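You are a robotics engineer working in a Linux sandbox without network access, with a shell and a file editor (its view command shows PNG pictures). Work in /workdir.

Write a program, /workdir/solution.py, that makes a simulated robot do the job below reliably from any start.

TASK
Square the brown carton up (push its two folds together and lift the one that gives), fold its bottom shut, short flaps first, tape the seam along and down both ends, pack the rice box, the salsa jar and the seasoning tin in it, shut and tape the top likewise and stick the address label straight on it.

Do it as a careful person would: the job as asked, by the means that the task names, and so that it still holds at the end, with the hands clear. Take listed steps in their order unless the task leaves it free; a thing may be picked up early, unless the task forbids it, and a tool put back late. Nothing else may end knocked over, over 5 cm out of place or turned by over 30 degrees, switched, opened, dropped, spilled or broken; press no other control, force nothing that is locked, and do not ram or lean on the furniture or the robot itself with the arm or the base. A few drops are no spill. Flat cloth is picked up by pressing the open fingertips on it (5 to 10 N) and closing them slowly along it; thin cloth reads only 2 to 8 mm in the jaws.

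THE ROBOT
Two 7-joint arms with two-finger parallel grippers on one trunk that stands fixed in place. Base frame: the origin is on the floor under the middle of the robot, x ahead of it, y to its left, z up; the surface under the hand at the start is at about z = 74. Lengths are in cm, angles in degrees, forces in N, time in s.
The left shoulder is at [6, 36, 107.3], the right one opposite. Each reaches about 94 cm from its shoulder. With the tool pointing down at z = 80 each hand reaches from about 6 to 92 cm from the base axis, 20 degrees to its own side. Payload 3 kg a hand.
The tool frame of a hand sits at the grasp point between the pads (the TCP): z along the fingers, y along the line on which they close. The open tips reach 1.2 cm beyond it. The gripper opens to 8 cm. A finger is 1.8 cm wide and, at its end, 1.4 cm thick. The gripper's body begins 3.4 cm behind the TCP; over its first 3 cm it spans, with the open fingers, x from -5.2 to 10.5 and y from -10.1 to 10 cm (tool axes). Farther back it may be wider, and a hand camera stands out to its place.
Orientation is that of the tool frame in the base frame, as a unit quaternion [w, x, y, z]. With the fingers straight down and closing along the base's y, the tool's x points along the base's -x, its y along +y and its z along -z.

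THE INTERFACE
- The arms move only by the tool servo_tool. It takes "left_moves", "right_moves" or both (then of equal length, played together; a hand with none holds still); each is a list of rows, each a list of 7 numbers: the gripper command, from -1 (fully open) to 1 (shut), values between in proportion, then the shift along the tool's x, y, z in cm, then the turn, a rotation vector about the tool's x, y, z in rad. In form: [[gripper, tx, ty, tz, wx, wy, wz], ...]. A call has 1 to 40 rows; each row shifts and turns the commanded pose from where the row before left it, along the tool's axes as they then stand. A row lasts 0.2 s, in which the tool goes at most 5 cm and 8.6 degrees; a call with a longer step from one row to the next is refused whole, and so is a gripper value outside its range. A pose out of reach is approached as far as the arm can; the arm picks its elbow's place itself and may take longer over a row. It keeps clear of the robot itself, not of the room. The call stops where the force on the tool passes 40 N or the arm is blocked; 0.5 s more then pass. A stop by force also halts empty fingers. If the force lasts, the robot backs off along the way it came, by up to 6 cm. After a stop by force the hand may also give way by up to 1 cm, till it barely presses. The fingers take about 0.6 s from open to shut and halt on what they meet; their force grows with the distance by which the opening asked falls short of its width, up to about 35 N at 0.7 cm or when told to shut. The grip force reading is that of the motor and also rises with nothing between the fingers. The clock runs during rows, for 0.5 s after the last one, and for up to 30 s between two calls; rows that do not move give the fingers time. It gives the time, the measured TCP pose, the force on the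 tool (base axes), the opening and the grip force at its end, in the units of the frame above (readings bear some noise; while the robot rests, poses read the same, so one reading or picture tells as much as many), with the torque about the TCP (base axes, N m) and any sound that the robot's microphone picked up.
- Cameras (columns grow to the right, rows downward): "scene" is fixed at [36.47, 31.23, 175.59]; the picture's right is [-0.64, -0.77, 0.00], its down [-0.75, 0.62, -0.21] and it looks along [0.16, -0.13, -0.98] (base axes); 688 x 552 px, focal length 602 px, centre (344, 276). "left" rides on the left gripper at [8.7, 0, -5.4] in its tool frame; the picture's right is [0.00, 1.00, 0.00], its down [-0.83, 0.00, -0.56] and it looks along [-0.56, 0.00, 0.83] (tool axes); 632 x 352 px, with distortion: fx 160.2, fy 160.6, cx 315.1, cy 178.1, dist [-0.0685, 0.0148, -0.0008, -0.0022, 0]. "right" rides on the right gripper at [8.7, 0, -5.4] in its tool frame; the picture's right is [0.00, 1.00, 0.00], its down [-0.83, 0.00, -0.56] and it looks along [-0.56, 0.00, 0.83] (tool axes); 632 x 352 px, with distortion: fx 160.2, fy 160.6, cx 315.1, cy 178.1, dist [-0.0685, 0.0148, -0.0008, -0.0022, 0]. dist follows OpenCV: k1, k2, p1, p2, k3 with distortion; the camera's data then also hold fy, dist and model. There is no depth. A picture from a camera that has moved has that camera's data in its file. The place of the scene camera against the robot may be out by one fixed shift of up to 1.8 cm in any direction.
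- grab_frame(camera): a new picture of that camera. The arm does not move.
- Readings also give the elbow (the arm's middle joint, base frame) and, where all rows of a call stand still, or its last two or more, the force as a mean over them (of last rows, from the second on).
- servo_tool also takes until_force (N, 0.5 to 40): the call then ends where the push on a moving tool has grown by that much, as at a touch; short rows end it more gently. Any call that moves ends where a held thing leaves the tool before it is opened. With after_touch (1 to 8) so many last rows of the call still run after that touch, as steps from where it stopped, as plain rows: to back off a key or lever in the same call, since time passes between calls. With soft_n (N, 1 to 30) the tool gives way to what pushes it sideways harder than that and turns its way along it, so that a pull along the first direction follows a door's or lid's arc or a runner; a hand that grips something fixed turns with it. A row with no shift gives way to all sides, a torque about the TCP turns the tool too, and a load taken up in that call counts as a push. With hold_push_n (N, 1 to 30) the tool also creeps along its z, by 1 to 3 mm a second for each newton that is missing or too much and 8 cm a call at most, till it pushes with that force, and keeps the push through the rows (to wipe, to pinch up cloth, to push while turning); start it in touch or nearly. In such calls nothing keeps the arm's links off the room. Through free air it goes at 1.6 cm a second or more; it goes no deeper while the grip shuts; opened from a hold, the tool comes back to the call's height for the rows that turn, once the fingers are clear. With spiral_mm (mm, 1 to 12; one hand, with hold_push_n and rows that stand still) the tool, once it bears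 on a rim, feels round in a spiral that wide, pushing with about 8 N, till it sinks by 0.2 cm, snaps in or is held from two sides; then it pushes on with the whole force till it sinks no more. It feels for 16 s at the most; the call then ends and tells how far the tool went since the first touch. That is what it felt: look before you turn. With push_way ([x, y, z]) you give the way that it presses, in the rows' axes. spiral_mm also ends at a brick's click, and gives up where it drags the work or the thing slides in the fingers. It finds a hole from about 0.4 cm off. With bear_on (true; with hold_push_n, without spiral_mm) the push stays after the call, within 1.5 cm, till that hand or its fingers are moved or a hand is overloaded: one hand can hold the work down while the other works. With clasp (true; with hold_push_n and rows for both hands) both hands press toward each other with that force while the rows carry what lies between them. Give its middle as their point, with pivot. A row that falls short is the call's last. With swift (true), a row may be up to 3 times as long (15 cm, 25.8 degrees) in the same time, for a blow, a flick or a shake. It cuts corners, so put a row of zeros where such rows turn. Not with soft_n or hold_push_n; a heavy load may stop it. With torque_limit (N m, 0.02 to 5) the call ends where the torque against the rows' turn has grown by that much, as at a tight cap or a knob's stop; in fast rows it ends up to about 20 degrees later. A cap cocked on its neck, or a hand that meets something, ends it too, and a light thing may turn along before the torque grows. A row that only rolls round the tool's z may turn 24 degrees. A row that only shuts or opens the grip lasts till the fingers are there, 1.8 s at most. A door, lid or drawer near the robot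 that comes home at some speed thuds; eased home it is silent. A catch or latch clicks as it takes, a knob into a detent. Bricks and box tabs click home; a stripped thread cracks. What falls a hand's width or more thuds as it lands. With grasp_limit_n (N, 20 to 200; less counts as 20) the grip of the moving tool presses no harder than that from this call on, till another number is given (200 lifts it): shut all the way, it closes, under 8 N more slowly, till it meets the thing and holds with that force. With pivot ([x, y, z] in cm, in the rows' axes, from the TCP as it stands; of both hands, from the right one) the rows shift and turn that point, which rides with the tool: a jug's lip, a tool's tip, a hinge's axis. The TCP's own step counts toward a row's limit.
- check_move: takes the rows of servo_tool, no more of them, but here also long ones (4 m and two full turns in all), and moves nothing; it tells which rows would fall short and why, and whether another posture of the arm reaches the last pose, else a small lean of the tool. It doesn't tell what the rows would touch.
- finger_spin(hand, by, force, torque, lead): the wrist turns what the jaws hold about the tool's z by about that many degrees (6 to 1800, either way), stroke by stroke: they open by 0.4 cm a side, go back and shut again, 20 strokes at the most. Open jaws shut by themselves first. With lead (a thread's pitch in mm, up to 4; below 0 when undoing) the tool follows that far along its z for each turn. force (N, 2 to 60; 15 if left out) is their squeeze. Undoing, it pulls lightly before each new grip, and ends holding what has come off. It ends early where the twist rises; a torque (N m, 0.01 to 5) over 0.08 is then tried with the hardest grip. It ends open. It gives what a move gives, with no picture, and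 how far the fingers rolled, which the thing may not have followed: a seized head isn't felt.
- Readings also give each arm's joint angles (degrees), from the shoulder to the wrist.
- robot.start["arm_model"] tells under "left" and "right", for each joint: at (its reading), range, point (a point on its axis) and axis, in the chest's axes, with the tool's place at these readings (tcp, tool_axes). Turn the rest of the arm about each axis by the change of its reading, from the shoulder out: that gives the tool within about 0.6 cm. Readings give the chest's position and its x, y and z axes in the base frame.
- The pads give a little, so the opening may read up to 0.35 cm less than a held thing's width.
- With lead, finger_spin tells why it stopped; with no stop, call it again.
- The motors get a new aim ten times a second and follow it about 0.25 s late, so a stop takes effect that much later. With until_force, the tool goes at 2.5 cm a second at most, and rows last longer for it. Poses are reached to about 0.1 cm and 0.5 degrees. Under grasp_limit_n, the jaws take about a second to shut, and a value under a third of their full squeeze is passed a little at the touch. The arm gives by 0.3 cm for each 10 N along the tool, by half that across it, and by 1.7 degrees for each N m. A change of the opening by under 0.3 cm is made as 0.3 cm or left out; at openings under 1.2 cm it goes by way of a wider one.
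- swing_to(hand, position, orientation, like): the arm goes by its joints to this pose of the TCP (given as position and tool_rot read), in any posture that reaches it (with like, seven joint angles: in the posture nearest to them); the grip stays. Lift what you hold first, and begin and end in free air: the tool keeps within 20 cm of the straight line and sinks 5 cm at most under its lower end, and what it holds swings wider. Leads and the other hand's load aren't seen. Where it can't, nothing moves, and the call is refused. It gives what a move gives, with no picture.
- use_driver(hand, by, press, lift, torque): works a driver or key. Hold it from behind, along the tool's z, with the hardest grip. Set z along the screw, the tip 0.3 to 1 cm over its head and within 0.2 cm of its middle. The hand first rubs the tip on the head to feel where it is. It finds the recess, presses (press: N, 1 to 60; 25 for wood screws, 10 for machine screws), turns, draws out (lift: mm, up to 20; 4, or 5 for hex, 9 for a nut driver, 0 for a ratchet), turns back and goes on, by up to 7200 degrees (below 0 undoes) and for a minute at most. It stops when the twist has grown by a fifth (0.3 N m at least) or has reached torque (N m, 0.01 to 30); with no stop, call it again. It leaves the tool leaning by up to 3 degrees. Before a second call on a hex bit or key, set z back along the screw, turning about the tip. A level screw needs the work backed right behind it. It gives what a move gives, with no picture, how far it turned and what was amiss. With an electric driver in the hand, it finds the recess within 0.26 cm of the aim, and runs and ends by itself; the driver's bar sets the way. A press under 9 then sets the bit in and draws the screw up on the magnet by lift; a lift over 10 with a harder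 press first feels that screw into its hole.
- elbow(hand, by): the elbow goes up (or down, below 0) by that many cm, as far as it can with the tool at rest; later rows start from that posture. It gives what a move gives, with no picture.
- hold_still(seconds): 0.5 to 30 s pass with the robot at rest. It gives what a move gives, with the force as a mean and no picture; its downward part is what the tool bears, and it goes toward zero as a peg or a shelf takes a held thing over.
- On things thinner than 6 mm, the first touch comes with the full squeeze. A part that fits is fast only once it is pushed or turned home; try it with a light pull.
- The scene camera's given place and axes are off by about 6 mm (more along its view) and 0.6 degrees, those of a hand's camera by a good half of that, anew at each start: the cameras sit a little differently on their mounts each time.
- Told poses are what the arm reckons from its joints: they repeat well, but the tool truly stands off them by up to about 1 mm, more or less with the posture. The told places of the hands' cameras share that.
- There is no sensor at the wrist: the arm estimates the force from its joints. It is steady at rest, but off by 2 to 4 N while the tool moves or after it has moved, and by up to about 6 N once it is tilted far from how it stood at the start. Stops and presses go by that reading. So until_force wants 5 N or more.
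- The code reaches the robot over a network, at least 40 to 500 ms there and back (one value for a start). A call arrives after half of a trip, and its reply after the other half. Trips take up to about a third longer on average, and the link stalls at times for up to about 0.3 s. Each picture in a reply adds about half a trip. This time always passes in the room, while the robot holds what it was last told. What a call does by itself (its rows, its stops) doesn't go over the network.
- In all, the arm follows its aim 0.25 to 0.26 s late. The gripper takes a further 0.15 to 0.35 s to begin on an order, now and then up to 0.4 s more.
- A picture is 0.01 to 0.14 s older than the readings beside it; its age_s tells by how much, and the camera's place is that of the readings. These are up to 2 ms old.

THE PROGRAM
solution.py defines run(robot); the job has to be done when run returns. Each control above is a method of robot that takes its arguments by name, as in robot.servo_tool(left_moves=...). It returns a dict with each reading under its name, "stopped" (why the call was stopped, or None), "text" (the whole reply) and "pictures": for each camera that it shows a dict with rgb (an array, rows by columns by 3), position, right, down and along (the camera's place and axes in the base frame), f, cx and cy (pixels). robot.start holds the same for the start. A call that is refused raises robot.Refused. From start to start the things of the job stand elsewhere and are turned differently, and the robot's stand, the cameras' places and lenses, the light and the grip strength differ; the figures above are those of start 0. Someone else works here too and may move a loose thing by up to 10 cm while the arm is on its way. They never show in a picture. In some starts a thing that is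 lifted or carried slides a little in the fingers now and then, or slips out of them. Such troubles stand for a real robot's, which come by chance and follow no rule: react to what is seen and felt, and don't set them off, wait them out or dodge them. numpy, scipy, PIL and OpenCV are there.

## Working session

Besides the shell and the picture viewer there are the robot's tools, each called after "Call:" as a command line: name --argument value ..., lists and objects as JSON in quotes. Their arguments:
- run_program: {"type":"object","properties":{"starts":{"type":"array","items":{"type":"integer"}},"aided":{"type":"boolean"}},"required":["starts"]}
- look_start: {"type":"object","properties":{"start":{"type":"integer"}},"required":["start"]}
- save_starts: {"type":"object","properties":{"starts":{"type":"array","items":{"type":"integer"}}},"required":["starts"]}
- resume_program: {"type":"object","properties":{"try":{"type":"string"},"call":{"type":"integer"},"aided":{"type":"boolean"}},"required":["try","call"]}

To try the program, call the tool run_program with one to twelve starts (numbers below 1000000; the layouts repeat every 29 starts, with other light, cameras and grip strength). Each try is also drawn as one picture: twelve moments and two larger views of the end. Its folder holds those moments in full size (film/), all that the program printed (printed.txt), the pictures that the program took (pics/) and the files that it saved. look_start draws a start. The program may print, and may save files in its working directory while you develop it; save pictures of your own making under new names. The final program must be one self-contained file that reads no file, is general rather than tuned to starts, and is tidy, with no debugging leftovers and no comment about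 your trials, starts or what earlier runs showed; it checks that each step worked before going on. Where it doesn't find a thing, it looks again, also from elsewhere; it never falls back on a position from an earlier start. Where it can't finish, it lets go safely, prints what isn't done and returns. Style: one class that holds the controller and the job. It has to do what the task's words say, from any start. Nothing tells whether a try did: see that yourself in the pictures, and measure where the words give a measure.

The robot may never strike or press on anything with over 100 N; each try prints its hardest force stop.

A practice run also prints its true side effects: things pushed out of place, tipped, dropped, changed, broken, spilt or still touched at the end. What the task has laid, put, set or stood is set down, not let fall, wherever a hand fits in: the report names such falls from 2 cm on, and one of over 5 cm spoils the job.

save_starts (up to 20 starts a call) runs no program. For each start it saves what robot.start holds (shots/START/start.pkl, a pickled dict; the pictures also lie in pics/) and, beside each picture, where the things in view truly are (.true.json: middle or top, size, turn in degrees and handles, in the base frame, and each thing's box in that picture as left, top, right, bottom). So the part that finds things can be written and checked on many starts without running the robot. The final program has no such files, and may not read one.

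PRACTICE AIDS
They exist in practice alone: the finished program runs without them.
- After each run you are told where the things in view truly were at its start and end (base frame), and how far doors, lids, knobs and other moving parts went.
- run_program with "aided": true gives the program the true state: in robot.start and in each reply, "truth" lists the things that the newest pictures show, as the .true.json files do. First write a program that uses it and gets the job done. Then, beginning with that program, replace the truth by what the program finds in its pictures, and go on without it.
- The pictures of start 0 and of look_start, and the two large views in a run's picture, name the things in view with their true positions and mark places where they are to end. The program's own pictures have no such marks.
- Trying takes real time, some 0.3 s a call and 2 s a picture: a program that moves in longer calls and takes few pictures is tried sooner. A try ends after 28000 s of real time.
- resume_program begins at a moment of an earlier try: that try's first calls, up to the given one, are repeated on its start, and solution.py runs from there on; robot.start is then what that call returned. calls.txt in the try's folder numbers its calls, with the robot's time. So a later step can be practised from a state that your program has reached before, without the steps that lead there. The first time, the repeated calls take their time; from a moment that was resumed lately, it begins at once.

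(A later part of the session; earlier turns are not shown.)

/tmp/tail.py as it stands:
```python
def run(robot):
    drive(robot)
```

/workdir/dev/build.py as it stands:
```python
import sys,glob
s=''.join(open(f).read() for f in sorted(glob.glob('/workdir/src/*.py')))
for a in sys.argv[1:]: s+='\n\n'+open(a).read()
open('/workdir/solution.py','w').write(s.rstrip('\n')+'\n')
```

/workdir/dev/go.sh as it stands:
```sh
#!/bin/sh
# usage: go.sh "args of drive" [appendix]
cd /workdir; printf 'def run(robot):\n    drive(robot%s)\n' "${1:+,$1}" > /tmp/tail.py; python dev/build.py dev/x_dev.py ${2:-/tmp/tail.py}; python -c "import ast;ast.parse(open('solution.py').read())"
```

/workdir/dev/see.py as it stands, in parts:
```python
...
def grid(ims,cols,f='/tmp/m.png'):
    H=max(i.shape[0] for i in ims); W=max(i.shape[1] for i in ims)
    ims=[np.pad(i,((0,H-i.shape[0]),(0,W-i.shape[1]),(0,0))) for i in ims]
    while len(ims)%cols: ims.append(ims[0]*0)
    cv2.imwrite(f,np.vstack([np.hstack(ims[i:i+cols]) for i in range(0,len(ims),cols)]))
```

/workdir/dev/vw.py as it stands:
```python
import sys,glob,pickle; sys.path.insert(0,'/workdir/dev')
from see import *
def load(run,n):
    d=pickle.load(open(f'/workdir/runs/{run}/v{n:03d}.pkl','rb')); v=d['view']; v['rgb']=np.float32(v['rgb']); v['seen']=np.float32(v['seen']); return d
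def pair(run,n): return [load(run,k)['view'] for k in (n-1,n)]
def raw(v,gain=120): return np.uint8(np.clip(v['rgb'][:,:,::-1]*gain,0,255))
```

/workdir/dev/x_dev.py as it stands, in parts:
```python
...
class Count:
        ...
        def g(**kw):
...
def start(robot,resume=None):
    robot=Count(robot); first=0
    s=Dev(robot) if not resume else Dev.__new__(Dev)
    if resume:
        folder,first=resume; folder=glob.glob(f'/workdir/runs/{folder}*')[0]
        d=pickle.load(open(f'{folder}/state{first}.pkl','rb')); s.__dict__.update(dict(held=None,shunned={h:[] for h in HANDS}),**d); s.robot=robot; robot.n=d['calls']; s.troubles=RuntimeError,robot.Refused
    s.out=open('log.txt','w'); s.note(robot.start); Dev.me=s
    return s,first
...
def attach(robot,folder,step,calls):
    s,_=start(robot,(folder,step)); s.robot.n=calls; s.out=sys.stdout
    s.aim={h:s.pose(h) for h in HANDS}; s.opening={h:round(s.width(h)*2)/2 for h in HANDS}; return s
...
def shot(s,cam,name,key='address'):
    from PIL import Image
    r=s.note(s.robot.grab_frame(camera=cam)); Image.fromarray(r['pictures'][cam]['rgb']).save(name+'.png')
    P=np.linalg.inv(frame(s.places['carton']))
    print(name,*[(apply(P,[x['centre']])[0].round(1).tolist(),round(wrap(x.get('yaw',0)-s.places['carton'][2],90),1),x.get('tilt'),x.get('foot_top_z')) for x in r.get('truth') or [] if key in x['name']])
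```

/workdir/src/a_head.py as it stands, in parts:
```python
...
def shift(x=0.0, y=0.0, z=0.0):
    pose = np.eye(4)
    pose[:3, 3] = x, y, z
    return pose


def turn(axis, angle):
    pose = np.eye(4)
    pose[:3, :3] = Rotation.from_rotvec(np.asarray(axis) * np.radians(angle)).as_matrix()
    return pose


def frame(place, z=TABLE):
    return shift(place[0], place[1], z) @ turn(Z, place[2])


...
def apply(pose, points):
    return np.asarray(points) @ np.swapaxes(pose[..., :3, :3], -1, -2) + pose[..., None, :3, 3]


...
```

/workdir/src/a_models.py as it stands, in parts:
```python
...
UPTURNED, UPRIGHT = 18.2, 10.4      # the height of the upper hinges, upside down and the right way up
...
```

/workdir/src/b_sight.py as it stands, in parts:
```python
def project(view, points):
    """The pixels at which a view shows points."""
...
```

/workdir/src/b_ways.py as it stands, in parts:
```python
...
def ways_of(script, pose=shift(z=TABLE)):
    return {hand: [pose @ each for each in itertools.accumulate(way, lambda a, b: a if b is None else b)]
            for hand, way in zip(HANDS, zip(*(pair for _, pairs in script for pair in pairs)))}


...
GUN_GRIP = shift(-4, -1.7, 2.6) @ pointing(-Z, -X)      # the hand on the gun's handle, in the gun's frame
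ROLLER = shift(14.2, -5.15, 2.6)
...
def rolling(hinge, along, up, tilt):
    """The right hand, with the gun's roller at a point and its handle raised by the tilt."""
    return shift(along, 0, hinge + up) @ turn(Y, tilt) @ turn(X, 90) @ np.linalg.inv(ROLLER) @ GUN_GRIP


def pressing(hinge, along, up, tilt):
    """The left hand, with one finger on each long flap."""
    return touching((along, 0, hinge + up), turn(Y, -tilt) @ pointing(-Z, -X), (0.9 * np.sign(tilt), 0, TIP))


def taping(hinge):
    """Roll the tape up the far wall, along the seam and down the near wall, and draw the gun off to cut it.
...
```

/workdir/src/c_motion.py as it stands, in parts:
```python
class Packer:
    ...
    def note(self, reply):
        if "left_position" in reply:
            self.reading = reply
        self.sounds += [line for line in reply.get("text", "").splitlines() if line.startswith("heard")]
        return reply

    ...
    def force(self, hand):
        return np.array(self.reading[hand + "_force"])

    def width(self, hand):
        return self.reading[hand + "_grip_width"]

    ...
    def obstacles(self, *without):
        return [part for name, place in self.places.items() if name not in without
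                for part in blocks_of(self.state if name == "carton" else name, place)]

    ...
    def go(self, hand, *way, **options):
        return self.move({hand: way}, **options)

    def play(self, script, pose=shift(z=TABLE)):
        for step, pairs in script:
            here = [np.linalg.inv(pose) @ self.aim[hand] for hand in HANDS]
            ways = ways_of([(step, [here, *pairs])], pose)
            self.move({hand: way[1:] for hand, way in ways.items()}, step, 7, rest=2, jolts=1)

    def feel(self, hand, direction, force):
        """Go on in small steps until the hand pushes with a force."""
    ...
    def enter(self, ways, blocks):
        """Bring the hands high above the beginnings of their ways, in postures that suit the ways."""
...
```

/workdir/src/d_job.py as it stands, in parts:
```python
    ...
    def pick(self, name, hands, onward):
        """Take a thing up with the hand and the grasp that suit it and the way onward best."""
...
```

View /tmp/m.png

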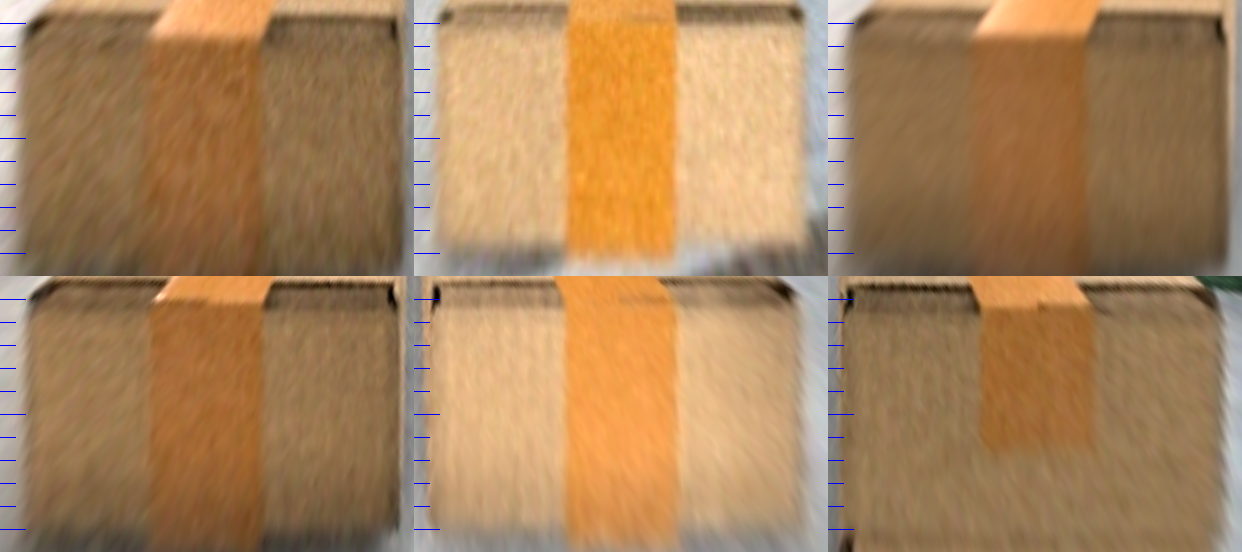

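```bash
cd /workdir; cat > /tmp/e1.py <<'E'
def truth(s,tag):
    for cam in('scene','left','right'): r=s.note(s.robot.grab_frame(camera=cam))
    T=s.T; g=T.get('red tape gun'); P=frame(s.places['carton']); I=np.linalg.inv(P)
    w={n[13:]:apply(I,[t['centre']])[0].round(1).tolist() for n,t in T.items() if n.endswith('wall')}
    print(tag,'walls',w,'flaps',[t['now'] for n,t in T.items() if 'bottom flap' in n],'gun',apply(I,[g['centre']])[0],g['yaw'],g['tilt'],g['foot_top_z'],'roller',apply(I@s.pose('right')@np.linalg.inv(GUN_GRIP)@ROLLER,[(0,0,0)])[0],s.force('right'),s.sounds); s.sounds=[]
def run(robot):
    s,_=start(robot,(RUN,4)); s.out=open('log.txt','w')
    parts,pose=taping(UPTURNED),frame(s.places['carton'])
    s.pick("gun",["right"],None); truth(s,'picked')
    s.enter(ways_of(sum(parts,[]),pose),s.obstacles("carton"))
    s.play(parts[0][:1],pose); truth(s,'above'); s.play(parts[0][1:],pose); truth(s,'held')
    s.feel('right',-pose[:3,0],3.5); truth(s,'felt'); shot(s,'left','a','zz'); shot(s,'right','b','zz'); shot(s,'scene','c','zz')
    for i in range(3):
        s.go('right',shift(*-0.2*pose[:3,0])@s.aim['right'],rest=2); truth(s,'more')
E
(echo "RUN='058_start3'"; cat /tmp/e1.py) > /tmp/e2.py; dev/go.sh "" /tmp/e2.py
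```

```text
(no output)
```

Call:
resume_program --try "058_start3" --call 67 --aided true

```text
start 3: the program ran to its end; ended at 216 s after 56 calls; force stops 0; side effects: parcel back bottom is still touched; parcel front bottom is still touched; parcel gun is still touched; picture: runs/059_start3/film.png
truly, at the start (base frame, cm): brown carton middle [71.5, 24.0, 74.2], turned -90.0 degrees; rice box middle [68.6, 59.7, 77.6], turned 41.0 degrees; brown carton inside top [67.0, 24.0, 82.3], turned -90.0 degrees; salsa jar middle [61.0, -9.8, 77.5], turned -90.0 degrees; seasoning tin middle [59.7, 42.1, 77.7], turned -154.0 degrees; address label middle [82.0, 53.0, 81.5], turned -90.0 degrees; tortilla warmer middle [13.5, 73.5, 77.0], turned 0.0 degrees; brown carton back bottom flap middle [62.4, 8.0, 75.1], turned to 0.0 degrees (shut 90.0, open 0.0); brown carton right bottom flap middle [62.8, 4.5, 74.5], turned to -0.0 degrees (shut 90.0, open 0.0); brown carton back wall middle [71.5, 8.0, 75.1], turned to 178.0 degrees (shut 90.0, open 0.0); handle holder middle [16.5, 91.0, 74.9], turned 0.0 degrees; brown carton back top flap middle [80.6, 8.0, 75.1], turned to 0.0 degrees (shut 90.0, open 0.0); brown carton front bottom flap middle [62.4, 24.0, 74.2], turned to 0.0 degrees (shut 90.0, open 0.0); warming stone middle [5.0, 93.5, 74.9], turned 90.0 degrees; red tape gun middle [75.4, -18.1, 76.9], turned 10.0 degrees; brown carton left bottom flap middle [62.8, 27.5, 74.8], turned to 0.0 degrees (shut 90.0, open 0.0)
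truly, at the end (base frame, cm): brown carton middle [62.2, 14.5, 87.2], turned 180.0 degrees; rice box middle [68.6, 59.7, 77.6], turned 41.0 degrees; brown carton inside top [62.1, 6.3, 91.6], turned 180.0 degrees; salsa jar middle [61.0, -9.8, 77.5], turned -90.0 degrees; seasoning tin middle [59.7, 42.1, 77.7], turned -154.0 degrees; address label middle [82.0, 53.0, 81.5], turned -90.0 degrees; brown carton right bottom flap middle [54.2, 6.2, 91.8], turned to 90.0 degrees (shut 90.0, open 0.0); red tape gun middle [79.4, 6.5, 101.5], turned 30.0 degrees; brown carton right wall middle [50.2, 6.3, 87.1], turned to 87.6 degrees (shut 90.0, open 0.0); brown carton back bottom flap middle [61.5, 2.2, 92.2], turned to 90.3 degrees (shut 90.0, open 0.0); brown carton front bottom flap middle [62.1, 10.4, 92.2], turned to 90.3 degrees (shut 90.0, open 0.0); brown carton back wall middle [61.5, -1.8, 87.2], turned to 92.4 degrees (shut 90.0, open 0.0); brown carton right top flap middle [50.2, 6.4, 78.4], turned to 0.0 degrees (shut 90.0, open 0.0); brown carton left bottom flap middle [69.4, 6.5, 91.9], turned to 90.0 degrees (shut 90.0, open 0.0); brown carton left wall middle [73.5, 6.3, 87.3], turned to 87.6 degrees (shut 90.0, open 0.0); brown carton front top flap middle [62.2, 14.5, 78.1], turned to 0.1 degrees (shut 90.0, open 0.0)
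truly, parts that move: brown carton back bottom flap turns from 90 (shut) to 0 (open) degrees: 0 at the start, 0 to 90.3 on the way, 90.3 at the end; brown carton right bottom flap turns from 90 (shut) to 0 (open) degrees: -0 at the start, -0 to 159.3 on the way, 90 at the end; brown carton back wall turns from 90 (shut) to 0 (open) degrees: 178 at the start, 45 to 178 on the way, 92.4 at the end; brown carton back top flap turns from 90 (shut) to 0 (open) degrees: 0 at the start, 0 to 3.2 on the way, 1.5 at the end; brown carton front bottom flap turns from 90 (shut) to 0 (open) degrees: 0 at the start, 0 to 90.3 on the way, 90.3 at the end; brown carton left bottom flap turns from 90 (shut) to 0 (open) degrees: 0 at the start, 0 to 163 on the way, 90 at the end; brown carton left wall turns from 90 (shut) to 0 (open) degrees: 2 at the start, 2 to 135 on the way, 87.6 at the end; brown carton left top flap turns from 90 (shut) to 0 (open) degrees: 0 at the start, 0 to 0 on the way, 0 at the end
picked walls {'back wall': [-0.0, -8.2, 13.1], 'right wall': [-11.3, 0.1, 13.1], 'left wall': [12.1, -0.3, 13.1]} flaps [46.0, 46.0, 88.7, 88.7] gun [ 13.4 -24.4  13.8] 10.0 0 [84.8, 90.9] roller [ 28.2 -27.3  13.6] [ 0.   1.9 -4.3] []
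above walls {'back wall': [-0.0, -8.2, 13.1], 'right wall': [-11.3, 0.1, 13.1], 'left wall': [12.1, -0.3, 13.1]} flaps [46.0, 46.0, 88.7, 88.7] gun [20.2 -0.2 42.4] 98.0 92 [101.0, 131.9] roller [14.9  0.  28.2] [ 1.  -0.5 -5.7] []
held walls {'back wall': [-0.0, -8.3, 13.1], 'right wall': [-11.3, 0.0, 13.1], 'left wall': [12.1, -0.4, 13.2]} flaps [90.3, 90.3, 90.0, 90.0] gun [19.  -0.3 27.4] 98.0 92 [86.0, 116.9] roller [13.7 -0.  13.2] [ 0.8  0.7 -6.1] []
felt walls {'back wall': [-0.1, -8.3, 13.2], 'right wall': [-11.3, -0.1, 13.1], 'left wall': [12.0, -0.4, 13.3]} flaps [90.3, 90.3, 90.0, 90.0] gun [18.3 -0.3 27.4] 63.0 92 [85.9, 116.9] roller [13.3  0.  13.1] [ 4.7  0.5 -5.9] []
a
b
c
more walls {'back wall': [-0.1, -8.3, 13.2], 'right wall': [-11.3, -0.1, 13.1], 'left wall': [12.0, -0.4, 13.3]} flaps [90.3, 90.3, 90.0, 90.0] gun [18.2 -0.3 27.4] 51.0 92 [85.9, 117.0] roller [13.2 -0.  13.1] [ 5.   0.9 -5.9] []
more walls {'back wall': [-0.1, -8.3, 13.2], 'right wall': [-11.3, -0.1, 13.1], 'left wall': [12.0, -0.4, 13.3]} flaps [90.3, 90.3, 90.0, 90.0] gun [18.1 -0.3 27.5] 40.0 91 [85.9, 117.1] roller [13.  -0.  13.2] [ 5.6  0.6 -5.6] []
more walls {'back wall': [-0.1, -8.3, 13.2], 'right wall': [-11.3, -0.1, 13.1], 'left wall': [12.0, -0.4, 13.3]} flaps [90.3, 90.3, 90.0, 90.0] gun [17.9 -0.3 27.5] 30.0 91 [85.8, 117.2] roller [12.8 -0.  13.1] [ 4.8  0.6 -5.8] []
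```

```bash
cd /workdir; cat > /tmp/z.py <<'E'
from vw import *
ims=[cv2.imread(f'runs/059_start3/{n}.png') for n in 'ab']
ims=[cv2.resize(i[20:330,130:500],None,fx=1.7,fy=1.7,interpolation=cv2.INTER_CUBIC) for i in ims]
ims=[np.uint8(np.clip(i*(170/np.percentile(i,80)),0,255)) for i in ims]
for run,n in(('058_start3',75),('058_start0',142)):
    d=load(run,n); v=d['view']; G=frame(d['places']['gun'])
    c=project(v,apply(G,[(10,-2,2.5)]))[0].astype(int); print(c); c=np.clip(c,50,(580,300))
    ims.append(cv2.resize(raw(v,170)[c[1]-45:c[1]+45,c[0]-50:c[0]+50],None,fx=5,fy=5,interpolation=cv2.INTER_CUBIC))
grid(ims,2)
E
dev/py /tmp/z.py
```

```text
[312 268]
[542 -33]
```

View /tmp/m.png

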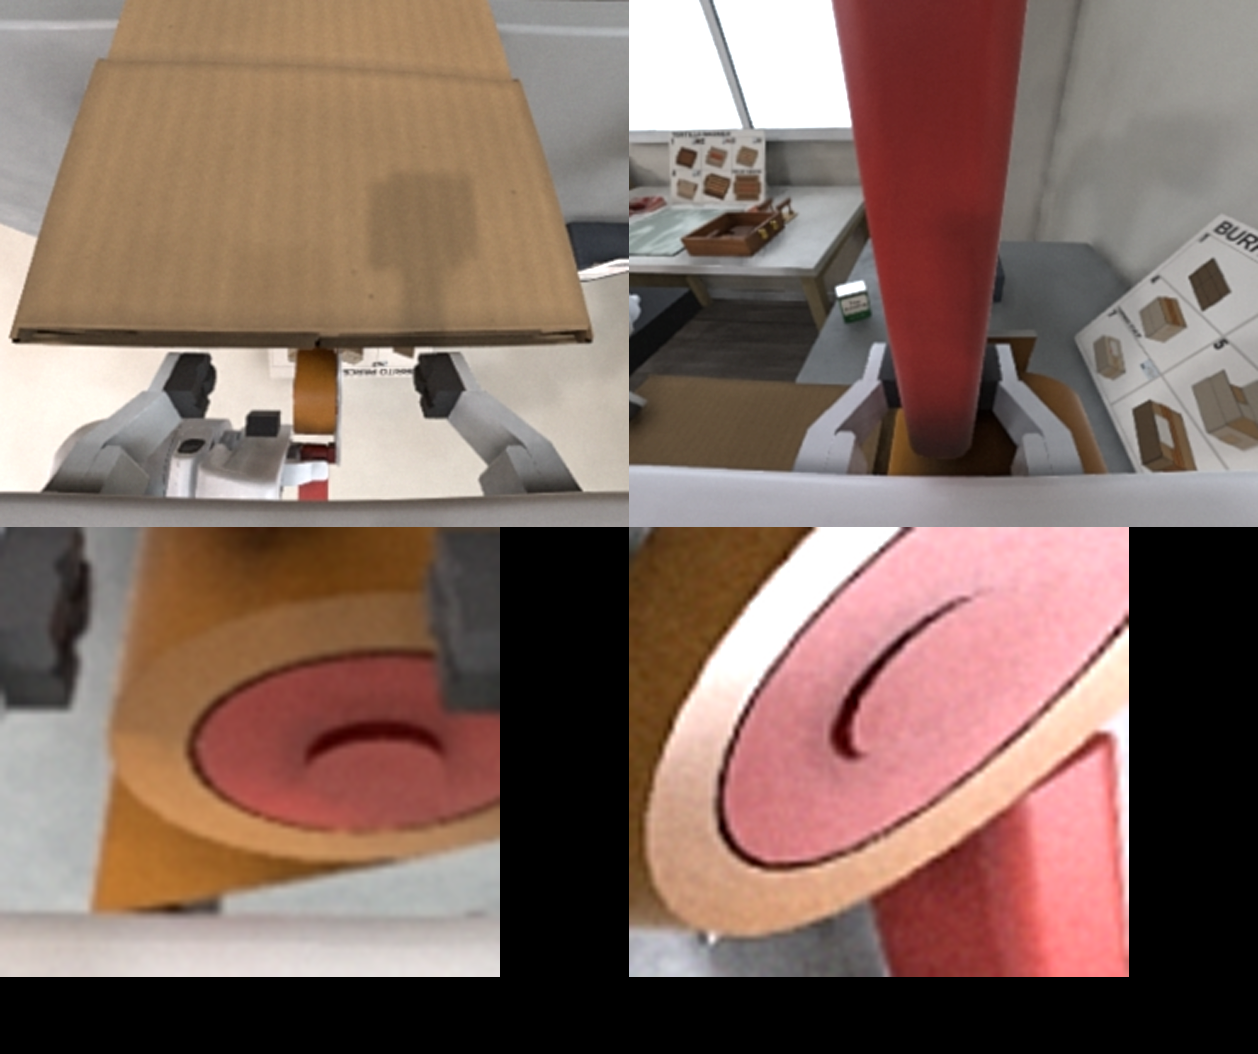

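```bash
cd /workdir; cat > /tmp/e1.py <<'E'
def run(robot):
    s=attach(robot,'058_start3',4,123); s.out=open('log.txt','w'); s.opening={'left':8,'right':0}
    P=frame(s.places['carton']); s.aim['left']=P@pressing(UPTURNED,-8.5,-0.35,40); s.go('left',s.aim['left'])
    def W(along,up,tilt=90,dy=0,R=np.eye(4)):
        c=shift(along,dy,UPTURNED+up); return P@c@R@np.linalg.inv(shift(along,0,UPTURNED+up))@rolling(UPTURNED,along,up,tilt)
    s.go('right',W(15,-5),step=1)
    for tag,up,k in (('up4',-3.5,{}),('yaw+4',-4,dict(R=turn(Z,4))),('yaw-4',-4,dict(R=turn(Z,-4))),('dy+',-4,dict(dy=.8)),('dy-',-4,dict(dy=-.8)),('phi100',-4,dict(tilt=100)),('roll+3',-4,dict(R=turn(X,3))),('roll-3',-4,dict(R=turn(X,-3)))):
        s.sounds=[]; s.go('right',W(15,up,**k),W(14.2,up,**k),step=2,rest=2); f=s.force('right'); a=s.aim['right']
        try: s.feel('right',-P[:3,0],3.2)
        except RuntimeError as e: print(e)
        print(tag,(s.aim['right']-a)[0,3].round(1),s.force('right')-f,s.width('right'),s.sounds); got=list(s.sounds)
        s.go('right',W(15.5,up,**k),step=2)
        if got: s.go('right',W(15.5,10),W(15.5,-4),step=3); print('   ',s.sounds)
    s.go('right',W(15,4),W(8,4),step=3)
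    for tag,k in (('top',{}),('roll+3',dict(R=turn(X,3))),('roll-3',dict(R=turn(X,-3))),('dy+',dict(dy=.8)),('dy-',dict(dy=-.8))):
        s.sounds=[]; s.go('right',W(8,3,**k),W(8,2,**k),step=2,rest=2); f=s.force('right'); a=s.aim['right']
        s.feel('right',-Z,6); print(tag,(s.aim['right']-a)[2,3].round(1),s.force('right')-f,s.width('right'),s.sounds); got=list(s.sounds)
        s.go('right',W(8,3,**k),step=2)
        if got: s.go('right',W(8,13),W(8,3),step=3); print('   ',s.sounds)
E
dev/go.sh "" /tmp/e1.py; tail -1 runs/059_start3/calls.txt
```

```text
121 215.8 s grab_frame
```

Call:
resume_program --try "059_start3" --call 123

```text
refused: call: 1 to 121 in that try
```

Call:
resume_program --try "059_start3" --call 121

```text
start 3: the program ran to its end; ended at 334 s after 102 calls; force stops 0; side effects: parcel back bottom is still touched; parcel front bottom is still touched; parcel gun is still touched; picture: runs/060_start3/film.png
truly, at the start (base frame, cm): brown carton middle [71.5, 24.0, 74.2], turned -90.0 degrees; rice box middle [68.6, 59.7, 77.6], turned 41.0 degrees; brown carton inside top [67.0, 24.0, 82.3], turned -90.0 degrees; salsa jar middle [61.0, -9.8, 77.5], turned -90.0 degrees; seasoning tin middle [59.7, 42.1, 77.7], turned -154.0 degrees; address label middle [82.0, 53.0, 81.5], turned -90.0 degrees; tortilla warmer middle [13.5, 73.5, 77.0], turned 0.0 degrees; brown carton back bottom flap middle [62.4, 8.0, 75.1], turned to 0.0 degrees (shut 90.0, open 0.0); brown carton right bottom flap middle [62.8, 4.5, 74.5], turned to -0.0 degrees (shut 90.0, open 0.0); brown carton back wall middle [71.5, 8.0, 75.1], turned to 178.0 degrees (shut 90.0, open 0.0); handle holder middle [16.5, 91.0, 74.9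], turned 0.0 degrees; brown carton back top flap middle [80.6, 8.0, 75.1], turned to 0.0 degrees (shut 90.0, open 0.0); brown carton front bottom flap middle [62.4, 24.0, 74.2], turned to 0.0 degrees (shut 90.0, open 0.0); warming stone middle [5.0, 93.5, 74.9], turned 90.0 degrees; red tape gun middle [75.4, -18.1, 76.9], turned 10.0 degrees; brown carton left bottom flap middle [62.8, 27.5, 74.8], turned to 0.0 degrees (shut 90.0, open 0.0)
truly, at the end (base frame, cm): brown carton middle [62.2, 14.5, 87.2], turned 180.0 degrees; rice box middle [68.6, 59.7, 77.6], turned 41.0 degrees; brown carton inside top [62.2, 6.4, 91.6], turned 180.0 degrees; salsa jar middle [61.0, -9.8, 77.5], turned -90.0 degrees; seasoning tin middle [59.7, 42.1, 77.7], turned -154.0 degrees; address label middle [82.0, 53.0, 81.5], turned -90.0 degrees; brown carton right bottom flap middle [54.2, 6.2, 91.8], turned to 90.0 degrees (shut 90.0, open 0.0); red tape gun middle [73.9, 6.6, 109.0], turned 133.0 degrees; brown carton right wall middle [50.2, 6.4, 87.1], turned to 87.6 degrees (shut 90.0, open 0.0); brown carton back bottom flap middle [61.5, 2.3, 92.2], turned to 90.3 degrees (shut 90.0, open 0.0); brown carton front bottom flap middle [62.2, 10.5, 92.2], turned to 90.3 degrees (shut 90.0, open 0.0); brown carton back wall middle [61.5, -1.8, 87.2], turned to 92.4 degrees (shut 90.0, open 0.0); brown carton right top flap middle [50.2, 6.4, 78.4], turned to 0.0 degrees (shut 90.0, open 0.0); brown carton left bottom flap middle [69.5, 6.5, 91.8], turned to 90.0 degrees (shut 90.0, open 0.0); brown carton front top flap middle [62.2, 14.5, 78.0], turned to 0.6 degrees (shut 90.0, open 0.0); brown carton left wall middle [73.6, 6.3, 87.2], turned to 87.6 degrees (shut 90.0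, open 0.0)
truly, parts that move: brown carton back bottom flap turns from 90 (shut) to 0 (open) degrees: 0 at the start, 0 to 90.3 on the way, 90.3 at the end; brown carton right bottom flap turns from 90 (shut) to 0 (open) degrees: -0 at the start, -0 to 90 on the way, 90 at the end; brown carton back wall turns from 90 (shut) to 0 (open) degrees: 178 at the start, 92.4 to 178 on the way, 92.4 at the end; brown carton back top flap turns from 90 (shut) to 0 (open) degrees: 0 at the start, 0 to 1.7 on the way, 1.7 at the end; brown carton front bottom flap turns from 90 (shut) to 0 (open) degrees: 0 at the start, 0 to 90.3 on the way, 90.3 at the end; brown carton left bottom flap turns from 90 (shut) to 0 (open) degrees: 0 at the start, 0 to 90 on the way, 90 at the end; brown carton right wall turns from 90 (shut) to 0 (open) degrees: 87.6 at the start, 87.6 to 87.6 on the way, 87.6 at the end; brown carton front top flap turns from 90 (shut) to 0 (open) degrees: 0.8 at the start, 0.4 to 1.1 on the way, 0.6 at the end
up4 -1.0 [ 3.7 -0.4  1.1] 2.21 []
yaw+4 -0.8 [ 4.3 -0.1 -0.1] 2.21 []
yaw-4 -1.0 [ 3.8 -1.2  0.2] 2.21 []
dy+ -0.6 [3.8 0.1 0.5] 2.21 []
dy- -1.0 [3.9 0.  0.6] 2.21 []
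phi100 -1.2 [ 3.3  1.4 -0.9] 2.21 ['heard: rip']
    ['heard: rip', 'heard: snap']
roll+3 -1.0 [ 3.3 -0.8  0.2] 2.27 ['heard: rip']
    ['heard: rip', 'heard: snap']
the right hand feels nothing
roll-3 -2.8 [ 3.1 -1.2 -0.6] 2.43 ['heard: rip']
    ['heard: rip', 'heard: snap']
top -0.8 [ 1.7 -0.4 10.2] 2.21 ['heard: rip']
    ['heard: rip', 'heard: snap']
roll+3 -0.6 [-0.2 -0.4  8. ] 2.21 ['heard: rip']
    ['heard: rip', 'heard: snap']
roll-3 -0.8 [ 1.8 -0.2  9.6] 2.21 ['heard: rip']
    ['heard: rip', 'heard: snap']
dy+ -0.8 [1.5 1.  9. ] 2.21 ['heard: rip']
    ['heard: rip', 'heard: snap']
dy- -0.6 [1.3 0.  6.2] 2.21 ['heard: rip']
    ['heard: rip', 'heard: snap']
```

```bash
cd /workdir; cat > /tmp/e1.py <<'E'
def run(robot):
    s=attach(robot,'058_start3',4,121); s.out=open('log.txt','w'); s.opening={'left':8,'right':0}
    P=frame(s.places['carton']); s.aim['left']=P@pressing(UPTURNED,-8.5,-0.35,40); s.go('left',s.aim['left'])
    def W(along,up,tilt=90,dy=0,R=np.eye(4)):
        c=shift(along,dy,UPTURNED+up); return P@c@R@np.linalg.inv(shift(along,0,UPTURNED+up))@rolling(UPTURNED,along,up,tilt)
    s.go('right',W(15,-5),W(15,5),step=2)
    def gun():
        s.note(robot.grab_frame(camera='left')); g=s.T['red tape gun']; return g['yaw'],g['tilt'],(np.linalg.inv(s.pose('right')@np.linalg.inv(GUN_GRIP))@(*g['centre'],1))[:3]
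    for tag,k in (('top',{}),('wall',dict(R=turn(X,3))),('wall',{}),('top',dict(tilt=80)),('wall',{}),('wall',dict(tilt=95)),('wall',{}),('wall',dict(tilt=100)),('wall',{}),('wall',{}),('wall',dict(tilt=86))):
        s.sounds=[]
        way=[W(15,4,**k),W(15,-4,**k),W(14.2,-4,**k)] if tag=='wall' else [W(8,4,**k),W(8,2,**k)]
        s.go('right',*way,step=3,rest=2); f=s.force('right'); a=s.aim['right']
        try: s.feel('right',*((-P[:3,0],3) if tag=='wall' else (-Z,6)))
        except RuntimeError as e: print(e)
        print(tag,k.get('tilt'),'R' in k,(s.aim['right']-a)[:3,3].sum().round(1),s.force('right')-f,s.width('right'),s.sounds,*gun()); got=list(s.sounds)
        s.go('right',*way[::-1],step=3)
        if got: s.go('right',shift(z=10)@way[0],way[0],step=4)
E
dev/go.sh "" /tmp/e1.py
```

```text
(no output)
```

Call:
resume_program --try "059_start3" --call 121 --aided true

```text
start 3: the program crashed; ended at 279 s after 58 calls; force stops 0; side effects: parcel back bottom is still touched; parcel front bottom is still touched; parcel gun is still touched; picture: runs/061_start3/film.png
truly, at the start (base frame, cm): brown carton middle [71.5, 24.0, 74.2], turned -90.0 degrees; rice box middle [68.6, 59.7, 77.6], turned 41.0 degrees; brown carton inside top [67.0, 24.0, 82.3], turned -90.0 degrees; salsa jar middle [61.0, -9.8, 77.5], turned -90.0 degrees; seasoning tin middle [59.7, 42.1, 77.7], turned -154.0 degrees; address label middle [82.0, 53.0, 81.5], turned -90.0 degrees; tortilla warmer middle [13.5, 73.5, 77.0], turned 0.0 degrees; brown carton back bottom flap middle [62.4, 8.0, 75.1], turned to 0.0 degrees (shut 90.0, open 0.0); brown carton right bottom flap middle [62.8, 4.5, 74.5], turned to -0.0 degrees (shut 90.0,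 open 0.0); brown carton back wall middle [71.5, 8.0, 75.1], turned to 178.0 degrees (shut 90.0, open 0.0); handle holder middle [16.5, 91.0, 74.9], turned 0.0 degrees; brown carton back top flap middle [80.6, 8.0, 75.1], turned to 0.0 degrees (shut 90.0, open 0.0); brown carton front bottom flap middle [62.4, 24.0, 74.2], turned to 0.0 degrees (shut 90.0, open 0.0); warming stone middle [5.0, 93.5, 74.9], turned 90.0 degrees; red tape gun middle [75.4, -18.1, 76.9], turned 10.0 degrees; brown carton left bottom flap middle [62.8, 27.5, 74.8], turned to 0.0 degrees (shut 90.0, open 0.0)
truly, at the end (base frame, cm): brown carton middle [62.2, 14.5, 87.2], turned 180.0 degrees; rice box middle [68.6, 59.7, 77.6], turned 41.0 degrees; brown carton inside top [62.2, 6.4, 91.6], turned 180.0 degrees; salsa jar middle [61.0, -9.8, 77.5], turned -90.0 degrees; seasoning tin middle [59.7, 42.1, 77.7], turned -154.0 degrees; address label middle [82.0, 53.0, 81.5], turned -90.0 degrees; brown carton right bottom flap middle [54.3, 6.2, 91.8], turned to 90.0 degrees (shut 90.0, open 0.0); red tape gun middle [83.5, 6.6, 109.2], turned 172.0 degrees; brown carton right wall middle [50.2, 6.4, 87.1], turned to 87.6 degrees (shut 90.0, open 0.0); brown carton back bottom flap middle [61.5, 2.3, 92.2], turned to 90.3 degrees (shut 90.0, open 0.0); brown carton front bottom flap middle [62.2, 10.5, 92.2], turned to 90.3 degrees (shut 90.0, open 0.0); brown carton back wall middle [61.5, -1.8, 87.2], turned to 92.4 degrees (shut 90.0, open 0.0); brown carton right top flap middle [50.2, 6.4, 78.4], turned to 0.0 degrees (shut 90.0, open 0.0); brown carton left bottom flap middle [69.5, 6.5, 91.8], turned to 90.0 degrees (shut 90.0, open 0.0); brown carton front top flap middle [62.2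, 14.5, 78.0], turned to 0.6 degrees (shut 90.0, open 0.0); brown carton left wall middle [73.6, 6.3, 87.2], turned to 87.6 degrees (shut 90.0, open 0.0)
truly, parts that move: brown carton back bottom flap turns from 90 (shut) to 0 (open) degrees: 0 at the start, 0 to 90.3 on the way, 90.3 at the end; brown carton right bottom flap turns from 90 (shut) to 0 (open) degrees: -0 at the start, -0 to 90 on the way, 90 at the end; brown carton back wall turns from 90 (shut) to 0 (open) degrees: 178 at the start, 92.4 to 178 on the way, 92.4 at the end; brown carton back top flap turns from 90 (shut) to 0 (open) degrees: 0 at the start, 0 to 0 on the way, 0 at the end; brown carton front bottom flap turns from 90 (shut) to 0 (open) degrees: 0 at the start, 0 to 90.3 on the way, 90.3 at the end; brown carton left bottom flap turns from 90 (shut) to 0 (open) degrees: 0 at the start, 0 to 90 on the way, 90 at the end; brown carton right wall turns from 90 (shut) to 0 (open) degrees: 87.6 at the start, 87.6 to 87.6 on the way, 87.6 at the end; brown carton right top flap turns from 90 (shut) to 0 (open) degrees: 0 at the start, 0 to 0 on the way, 0 at the end
top None False -1.0 [ 0.3 -0.3  6.3] 2.21 ['heard: rip'] 133.0 92 [-0.   0.   2.8]
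wall None True -0.8 [ 3.4 -0.5 -0.8] 2.21 [] 95.0 94 [0.  0.  2.8]
wall None False -0.8 [4.6 1.  0.1] 2.21 [] 99.0 92 [0.  0.1 2.8]
top 80 False -1.2 [-1.   0.7 10.2] 2.21 ['heard: rip'] 11.0 91 [0.  0.1 2.8]
wall None False -0.8 [ 3.9 -0.7 -0.8] 2.21 [] 101.0 91 [0.1 0.1 2.8]
wall 95 False -1.0 [3.5 0.4 0. ] 2.21 [] 165.0 91 [-0.   0.1  2.8]
wall None False -0.8 [ 3.4  0.7 -1.1] 2.21 [] 104.0 91 [0.  0.1 2.8]
Traceback (most recent call last):
  File "solution.py", line 1547, in run
    s.go('right',*way,step=3,rest=2); f=s.force('right'); a=s.aim['right']
    ~~~~^^^^^^^^^^^^^^^^^^^^^^^^^^^^
  File "solution.py", line 919, in go
    return self.move({hand: way}, **options)
           ~~~~~~~~~^^^^^^^^^^^^^^^^^^^^^^^^
  File "solution.py", line 1476, in move
    try: return super().move(ways,*a,**k)
                ~~~~~~~~~~~~^^^^^^^^^^^^^
  File "solution.py", line 915, in move
    raise RuntimeError(stopped)
RuntimeError: the right hand fell short
```

```bash
cd /workdir; cat > /tmp/e1.py <<'E'
def run(robot):
    s=attach(robot,'058_start19',4,99); s.out=open('log.txt','w'); s.opening={'left':8,'right':0}
    P=frame(s.places['carton']); s.aim['left']=P@pressing(UPTURNED,-8.5,-0.35,40); s.go('left',s.aim['left'])
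    def W(along,up,tilt=90): return P@rolling(UPTURNED,along,up,tilt)
    def gun():
        s.note(robot.grab_frame(camera='left')); g=s.T['red tape gun']; return g['yaw'],g['tilt'],(np.linalg.inv(s.pose('right')@np.linalg.inv(GUN_GRIP))@(*g['centre'],1))[:3]
    s.go('right',W(15,-5),step=2)
    for tilt,up in((90,-5),(90,-2),(95,-4),(100,-4),(105,-4),(110,-4),(105,-4),(100,-4),(95,-4),(90,-4),(85,-3),(90,-5)):
        s.sounds=[]; s.go('right',W(15,up,tilt),W(14.2,up,tilt),step=3,rest=2); f=s.force('right'); o=[]
        for i in range(1,12):
            s.go('right',W(14.2-.2*i,up,tilt),rest=1); F=(s.force('right')-f)@P[:3,0]
            if F>1 or s.sounds: o.append(f'{14.2-.2*i:.1f}:{F:.1f}'+'*'*len(s.sounds))
            if F>5 or s.sounds or s.width('right')>2.25: break
        got=list(s.sounds); print(tilt,up,*o,s.width('right'),*gun())
        s.go('right',W(15,up,tilt),step=3)
        if got: s.go('right',W(15,9,tilt),step=4)
E
dev/go.sh "" /tmp/e1.py
```

```text
(no output)
```

Call:
resume_program --try "058_start19" --call 99 --aided true

```text
start 19: the program ran to its end; ended at 373 s after 149 calls; force stops 0; side effects: parcel back bottom is still touched; parcel front bottom is still touched; parcel gun is still touched; picture: runs/062_start19/film.png
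truly, at the start (base frame, cm): brown carton middle [57.6, 15.2, 74.2], turned -64.0 degrees; rice box middle [50.6, 52.5, 77.6], turned 3.0 degrees; brown carton inside top [53.6, 13.3, 82.3], turned -64.0 degrees; salsa jar middle [45.8, -14.1, 77.5], turned -83.0 degrees; seasoning tin middle [44.8, 38.7, 77.7], turned -62.0 degrees; address label middle [71.3, 48.8, 81.5], turned -70.0 degrees; brown carton back bottom flap middle [56.2, -3.2, 75.1], turned to 0.0 degrees (shut 90.0, open 0.0); brown carton front bottom flap middle [49.3, 11.2, 74.2], turned to 0.0 degrees (shut 90.0, open 0.0); brown carton left bottom flap middle [48.2, 14.6, 74.8], turned to 0.0 degrees (shut 90.0, open 0.0); brown carton back wall middle [64.5, 0.8, 75.1], turned to 178.0 degrees (shut 90.0, open 0.0); label feeder middle [73.8, 49.7, 77.7], turned -70.0 degrees; brown carton left wall middle [56.1, 18.3, 74.8], turned to 2.0 degrees (shut 90.0, open 0.0)
truly, at the end (base frame, cm): brown carton middle [50.3, 21.9, 87.1], turned -180.0 degrees; rice box middle [50.6, 52.5, 77.6], turned 3.0 degrees; brown carton inside top [50.4, 13.7, 91.6], turned -180.0 degrees; salsa jar middle [45.8, -14.1, 77.5], turned -83.0 degrees; seasoning tin middle [44.8, 38.7, 77.7], turned -62.0 degrees; address label middle [71.3, 48.8, 81.5], turned -70.0 degrees; brown carton right bottom flap middle [42.8, 13.7, 91.8], turned to 90.0 degrees (shut 90.0, open 0.0); red tape gun middle [70.3, 13.3, 101.1], turned 62.0 degrees; brown carton right wall middle [38.7, 13.6, 87.1], turned to 90.0 degrees (shut 90.0, open 0.0); brown carton back bottom flap middle [50.4, 9.6, 92.2], turned to 90.3 degrees (shut 90.0, open 0.0); brown carton front bottom flap middle [50.3, 17.8, 92.2], turned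 to 90.3 degrees (shut 90.0, open 0.0); brown carton back wall middle [50.4, 5.5, 87.1], turned to 90.0 degrees (shut 90.0, open 0.0); brown carton right top flap middle [38.7, 13.7, 78.4], turned to 0.0 degrees (shut 90.0, open 0.0); brown carton left bottom flap middle [58.0, 13.7, 91.8], turned to 90.0 degrees (shut 90.0, open 0.0); brown carton left wall middle [62.1, 13.7, 87.1], turned to 90.0 degrees (shut 90.0, open 0.0); brown carton front top flap middle [50.3, 21.8, 78.0], turned to 1.1 degrees (shut 90.0, open 0.0)
truly, parts that move: brown carton back bottom flap turns from 90 (shut) to 0 (open) degrees: 0 at the start, 0 to 90.3 on the way, 90.3 at the end; brown carton front bottom flap turns from 90 (shut) to 0 (open) degrees: 0 at the start, 0 to 90.3 on the way, 90.3 at the end; brown carton left bottom flap turns from 90 (shut) to 0 (open) degrees: 0 at the start, -0.1 to 164.8 on the way, 90 at the end; brown carton back wall turns from 90 (shut) to 0 (open) degrees: 178 at the start, 45 to 178 on the way, 90 at the end; brown carton left wall turns from 90 (shut) to 0 (open) degrees: 2 at the start, 2 to 135 on the way, 90 at the end; brown carton left top flap turns from 90 (shut) to 0 (open) degrees: 0 at the start, -0.1 to 0 on the way, -0.1 at the end; brown carton front top flap turns from 90 (shut) to 0 (open) degrees: 0 at the start, 0 to 1.5 on the way, 1.1 at the end; brown carton back top flap turns from 90 (shut) to 0 (open) degrees: 0 at the start, -0.5 to 1.3 on the way, 0.9 at the end
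90 -5 12.8:2.7 12.6:3.0 12.4:4.7 12.2:5.7 2.2 9.0 90 [0.3 0.1 2.9]
90 -2 12.8:2.1 12.6:2.9 12.4:4.1* 2.19 11.0 90 [0.3 0.1 2.9]
95 -4 14.0:1.3 13.8:1.3 13.4:1.9 13.2:1.5 13.0:2.3 12.8:3.9 12.6:5.3* 2.19 173.0 90 [0.3 0.  2.9]
100 -4 13.0:2.0 12.8:3.5 12.6:4.8* 2.19 178.0 90 [0.3 0.  2.9]
105 -4 13.8:1.2 13.0:1.9 12.8:4.2 12.6:5.3* 2.19 178.0 90 [0.4 0.  3. ]
110 -4 13.0:1.8 12.8:2.4 12.6:4.9* 2.19 179.0 90 [0.3 0.  2.9]
105 -4 13.4:1.0 13.0:1.0 12.8:2.4 12.6:3.8* 2.19 179.0 90 [ 0.4 -0.   3. ]
100 -4 13.4:1.0 13.2:1.5 13.0:3.1 12.8:4.8 12.6:6.7* 2.19 177.0 90 [0.3 0.  2.9]
95 -4 13.0:1.4* 2.19 175.0 90 [0.4 0.  2.9]
90 -4 12.8:2.8 12.6:4.0 12.4:5.0* 2.19 11.0 90 [ 0.3 -0.   2.9]
85 -3 13.6:1.0 13.4:1.7 13.2:1.5 13.0:1.5 12.8:2.7 12.6:4.2 12.4:5.1* 2.19 3.0 90 [0.4 0.  2.9]
90 -5 13.0:1.1 12.8:2.5 12.6:3.6 12.4:4.4 12.2:5.5 2.19 9.0 90 [0.4 0.  2.9]
```

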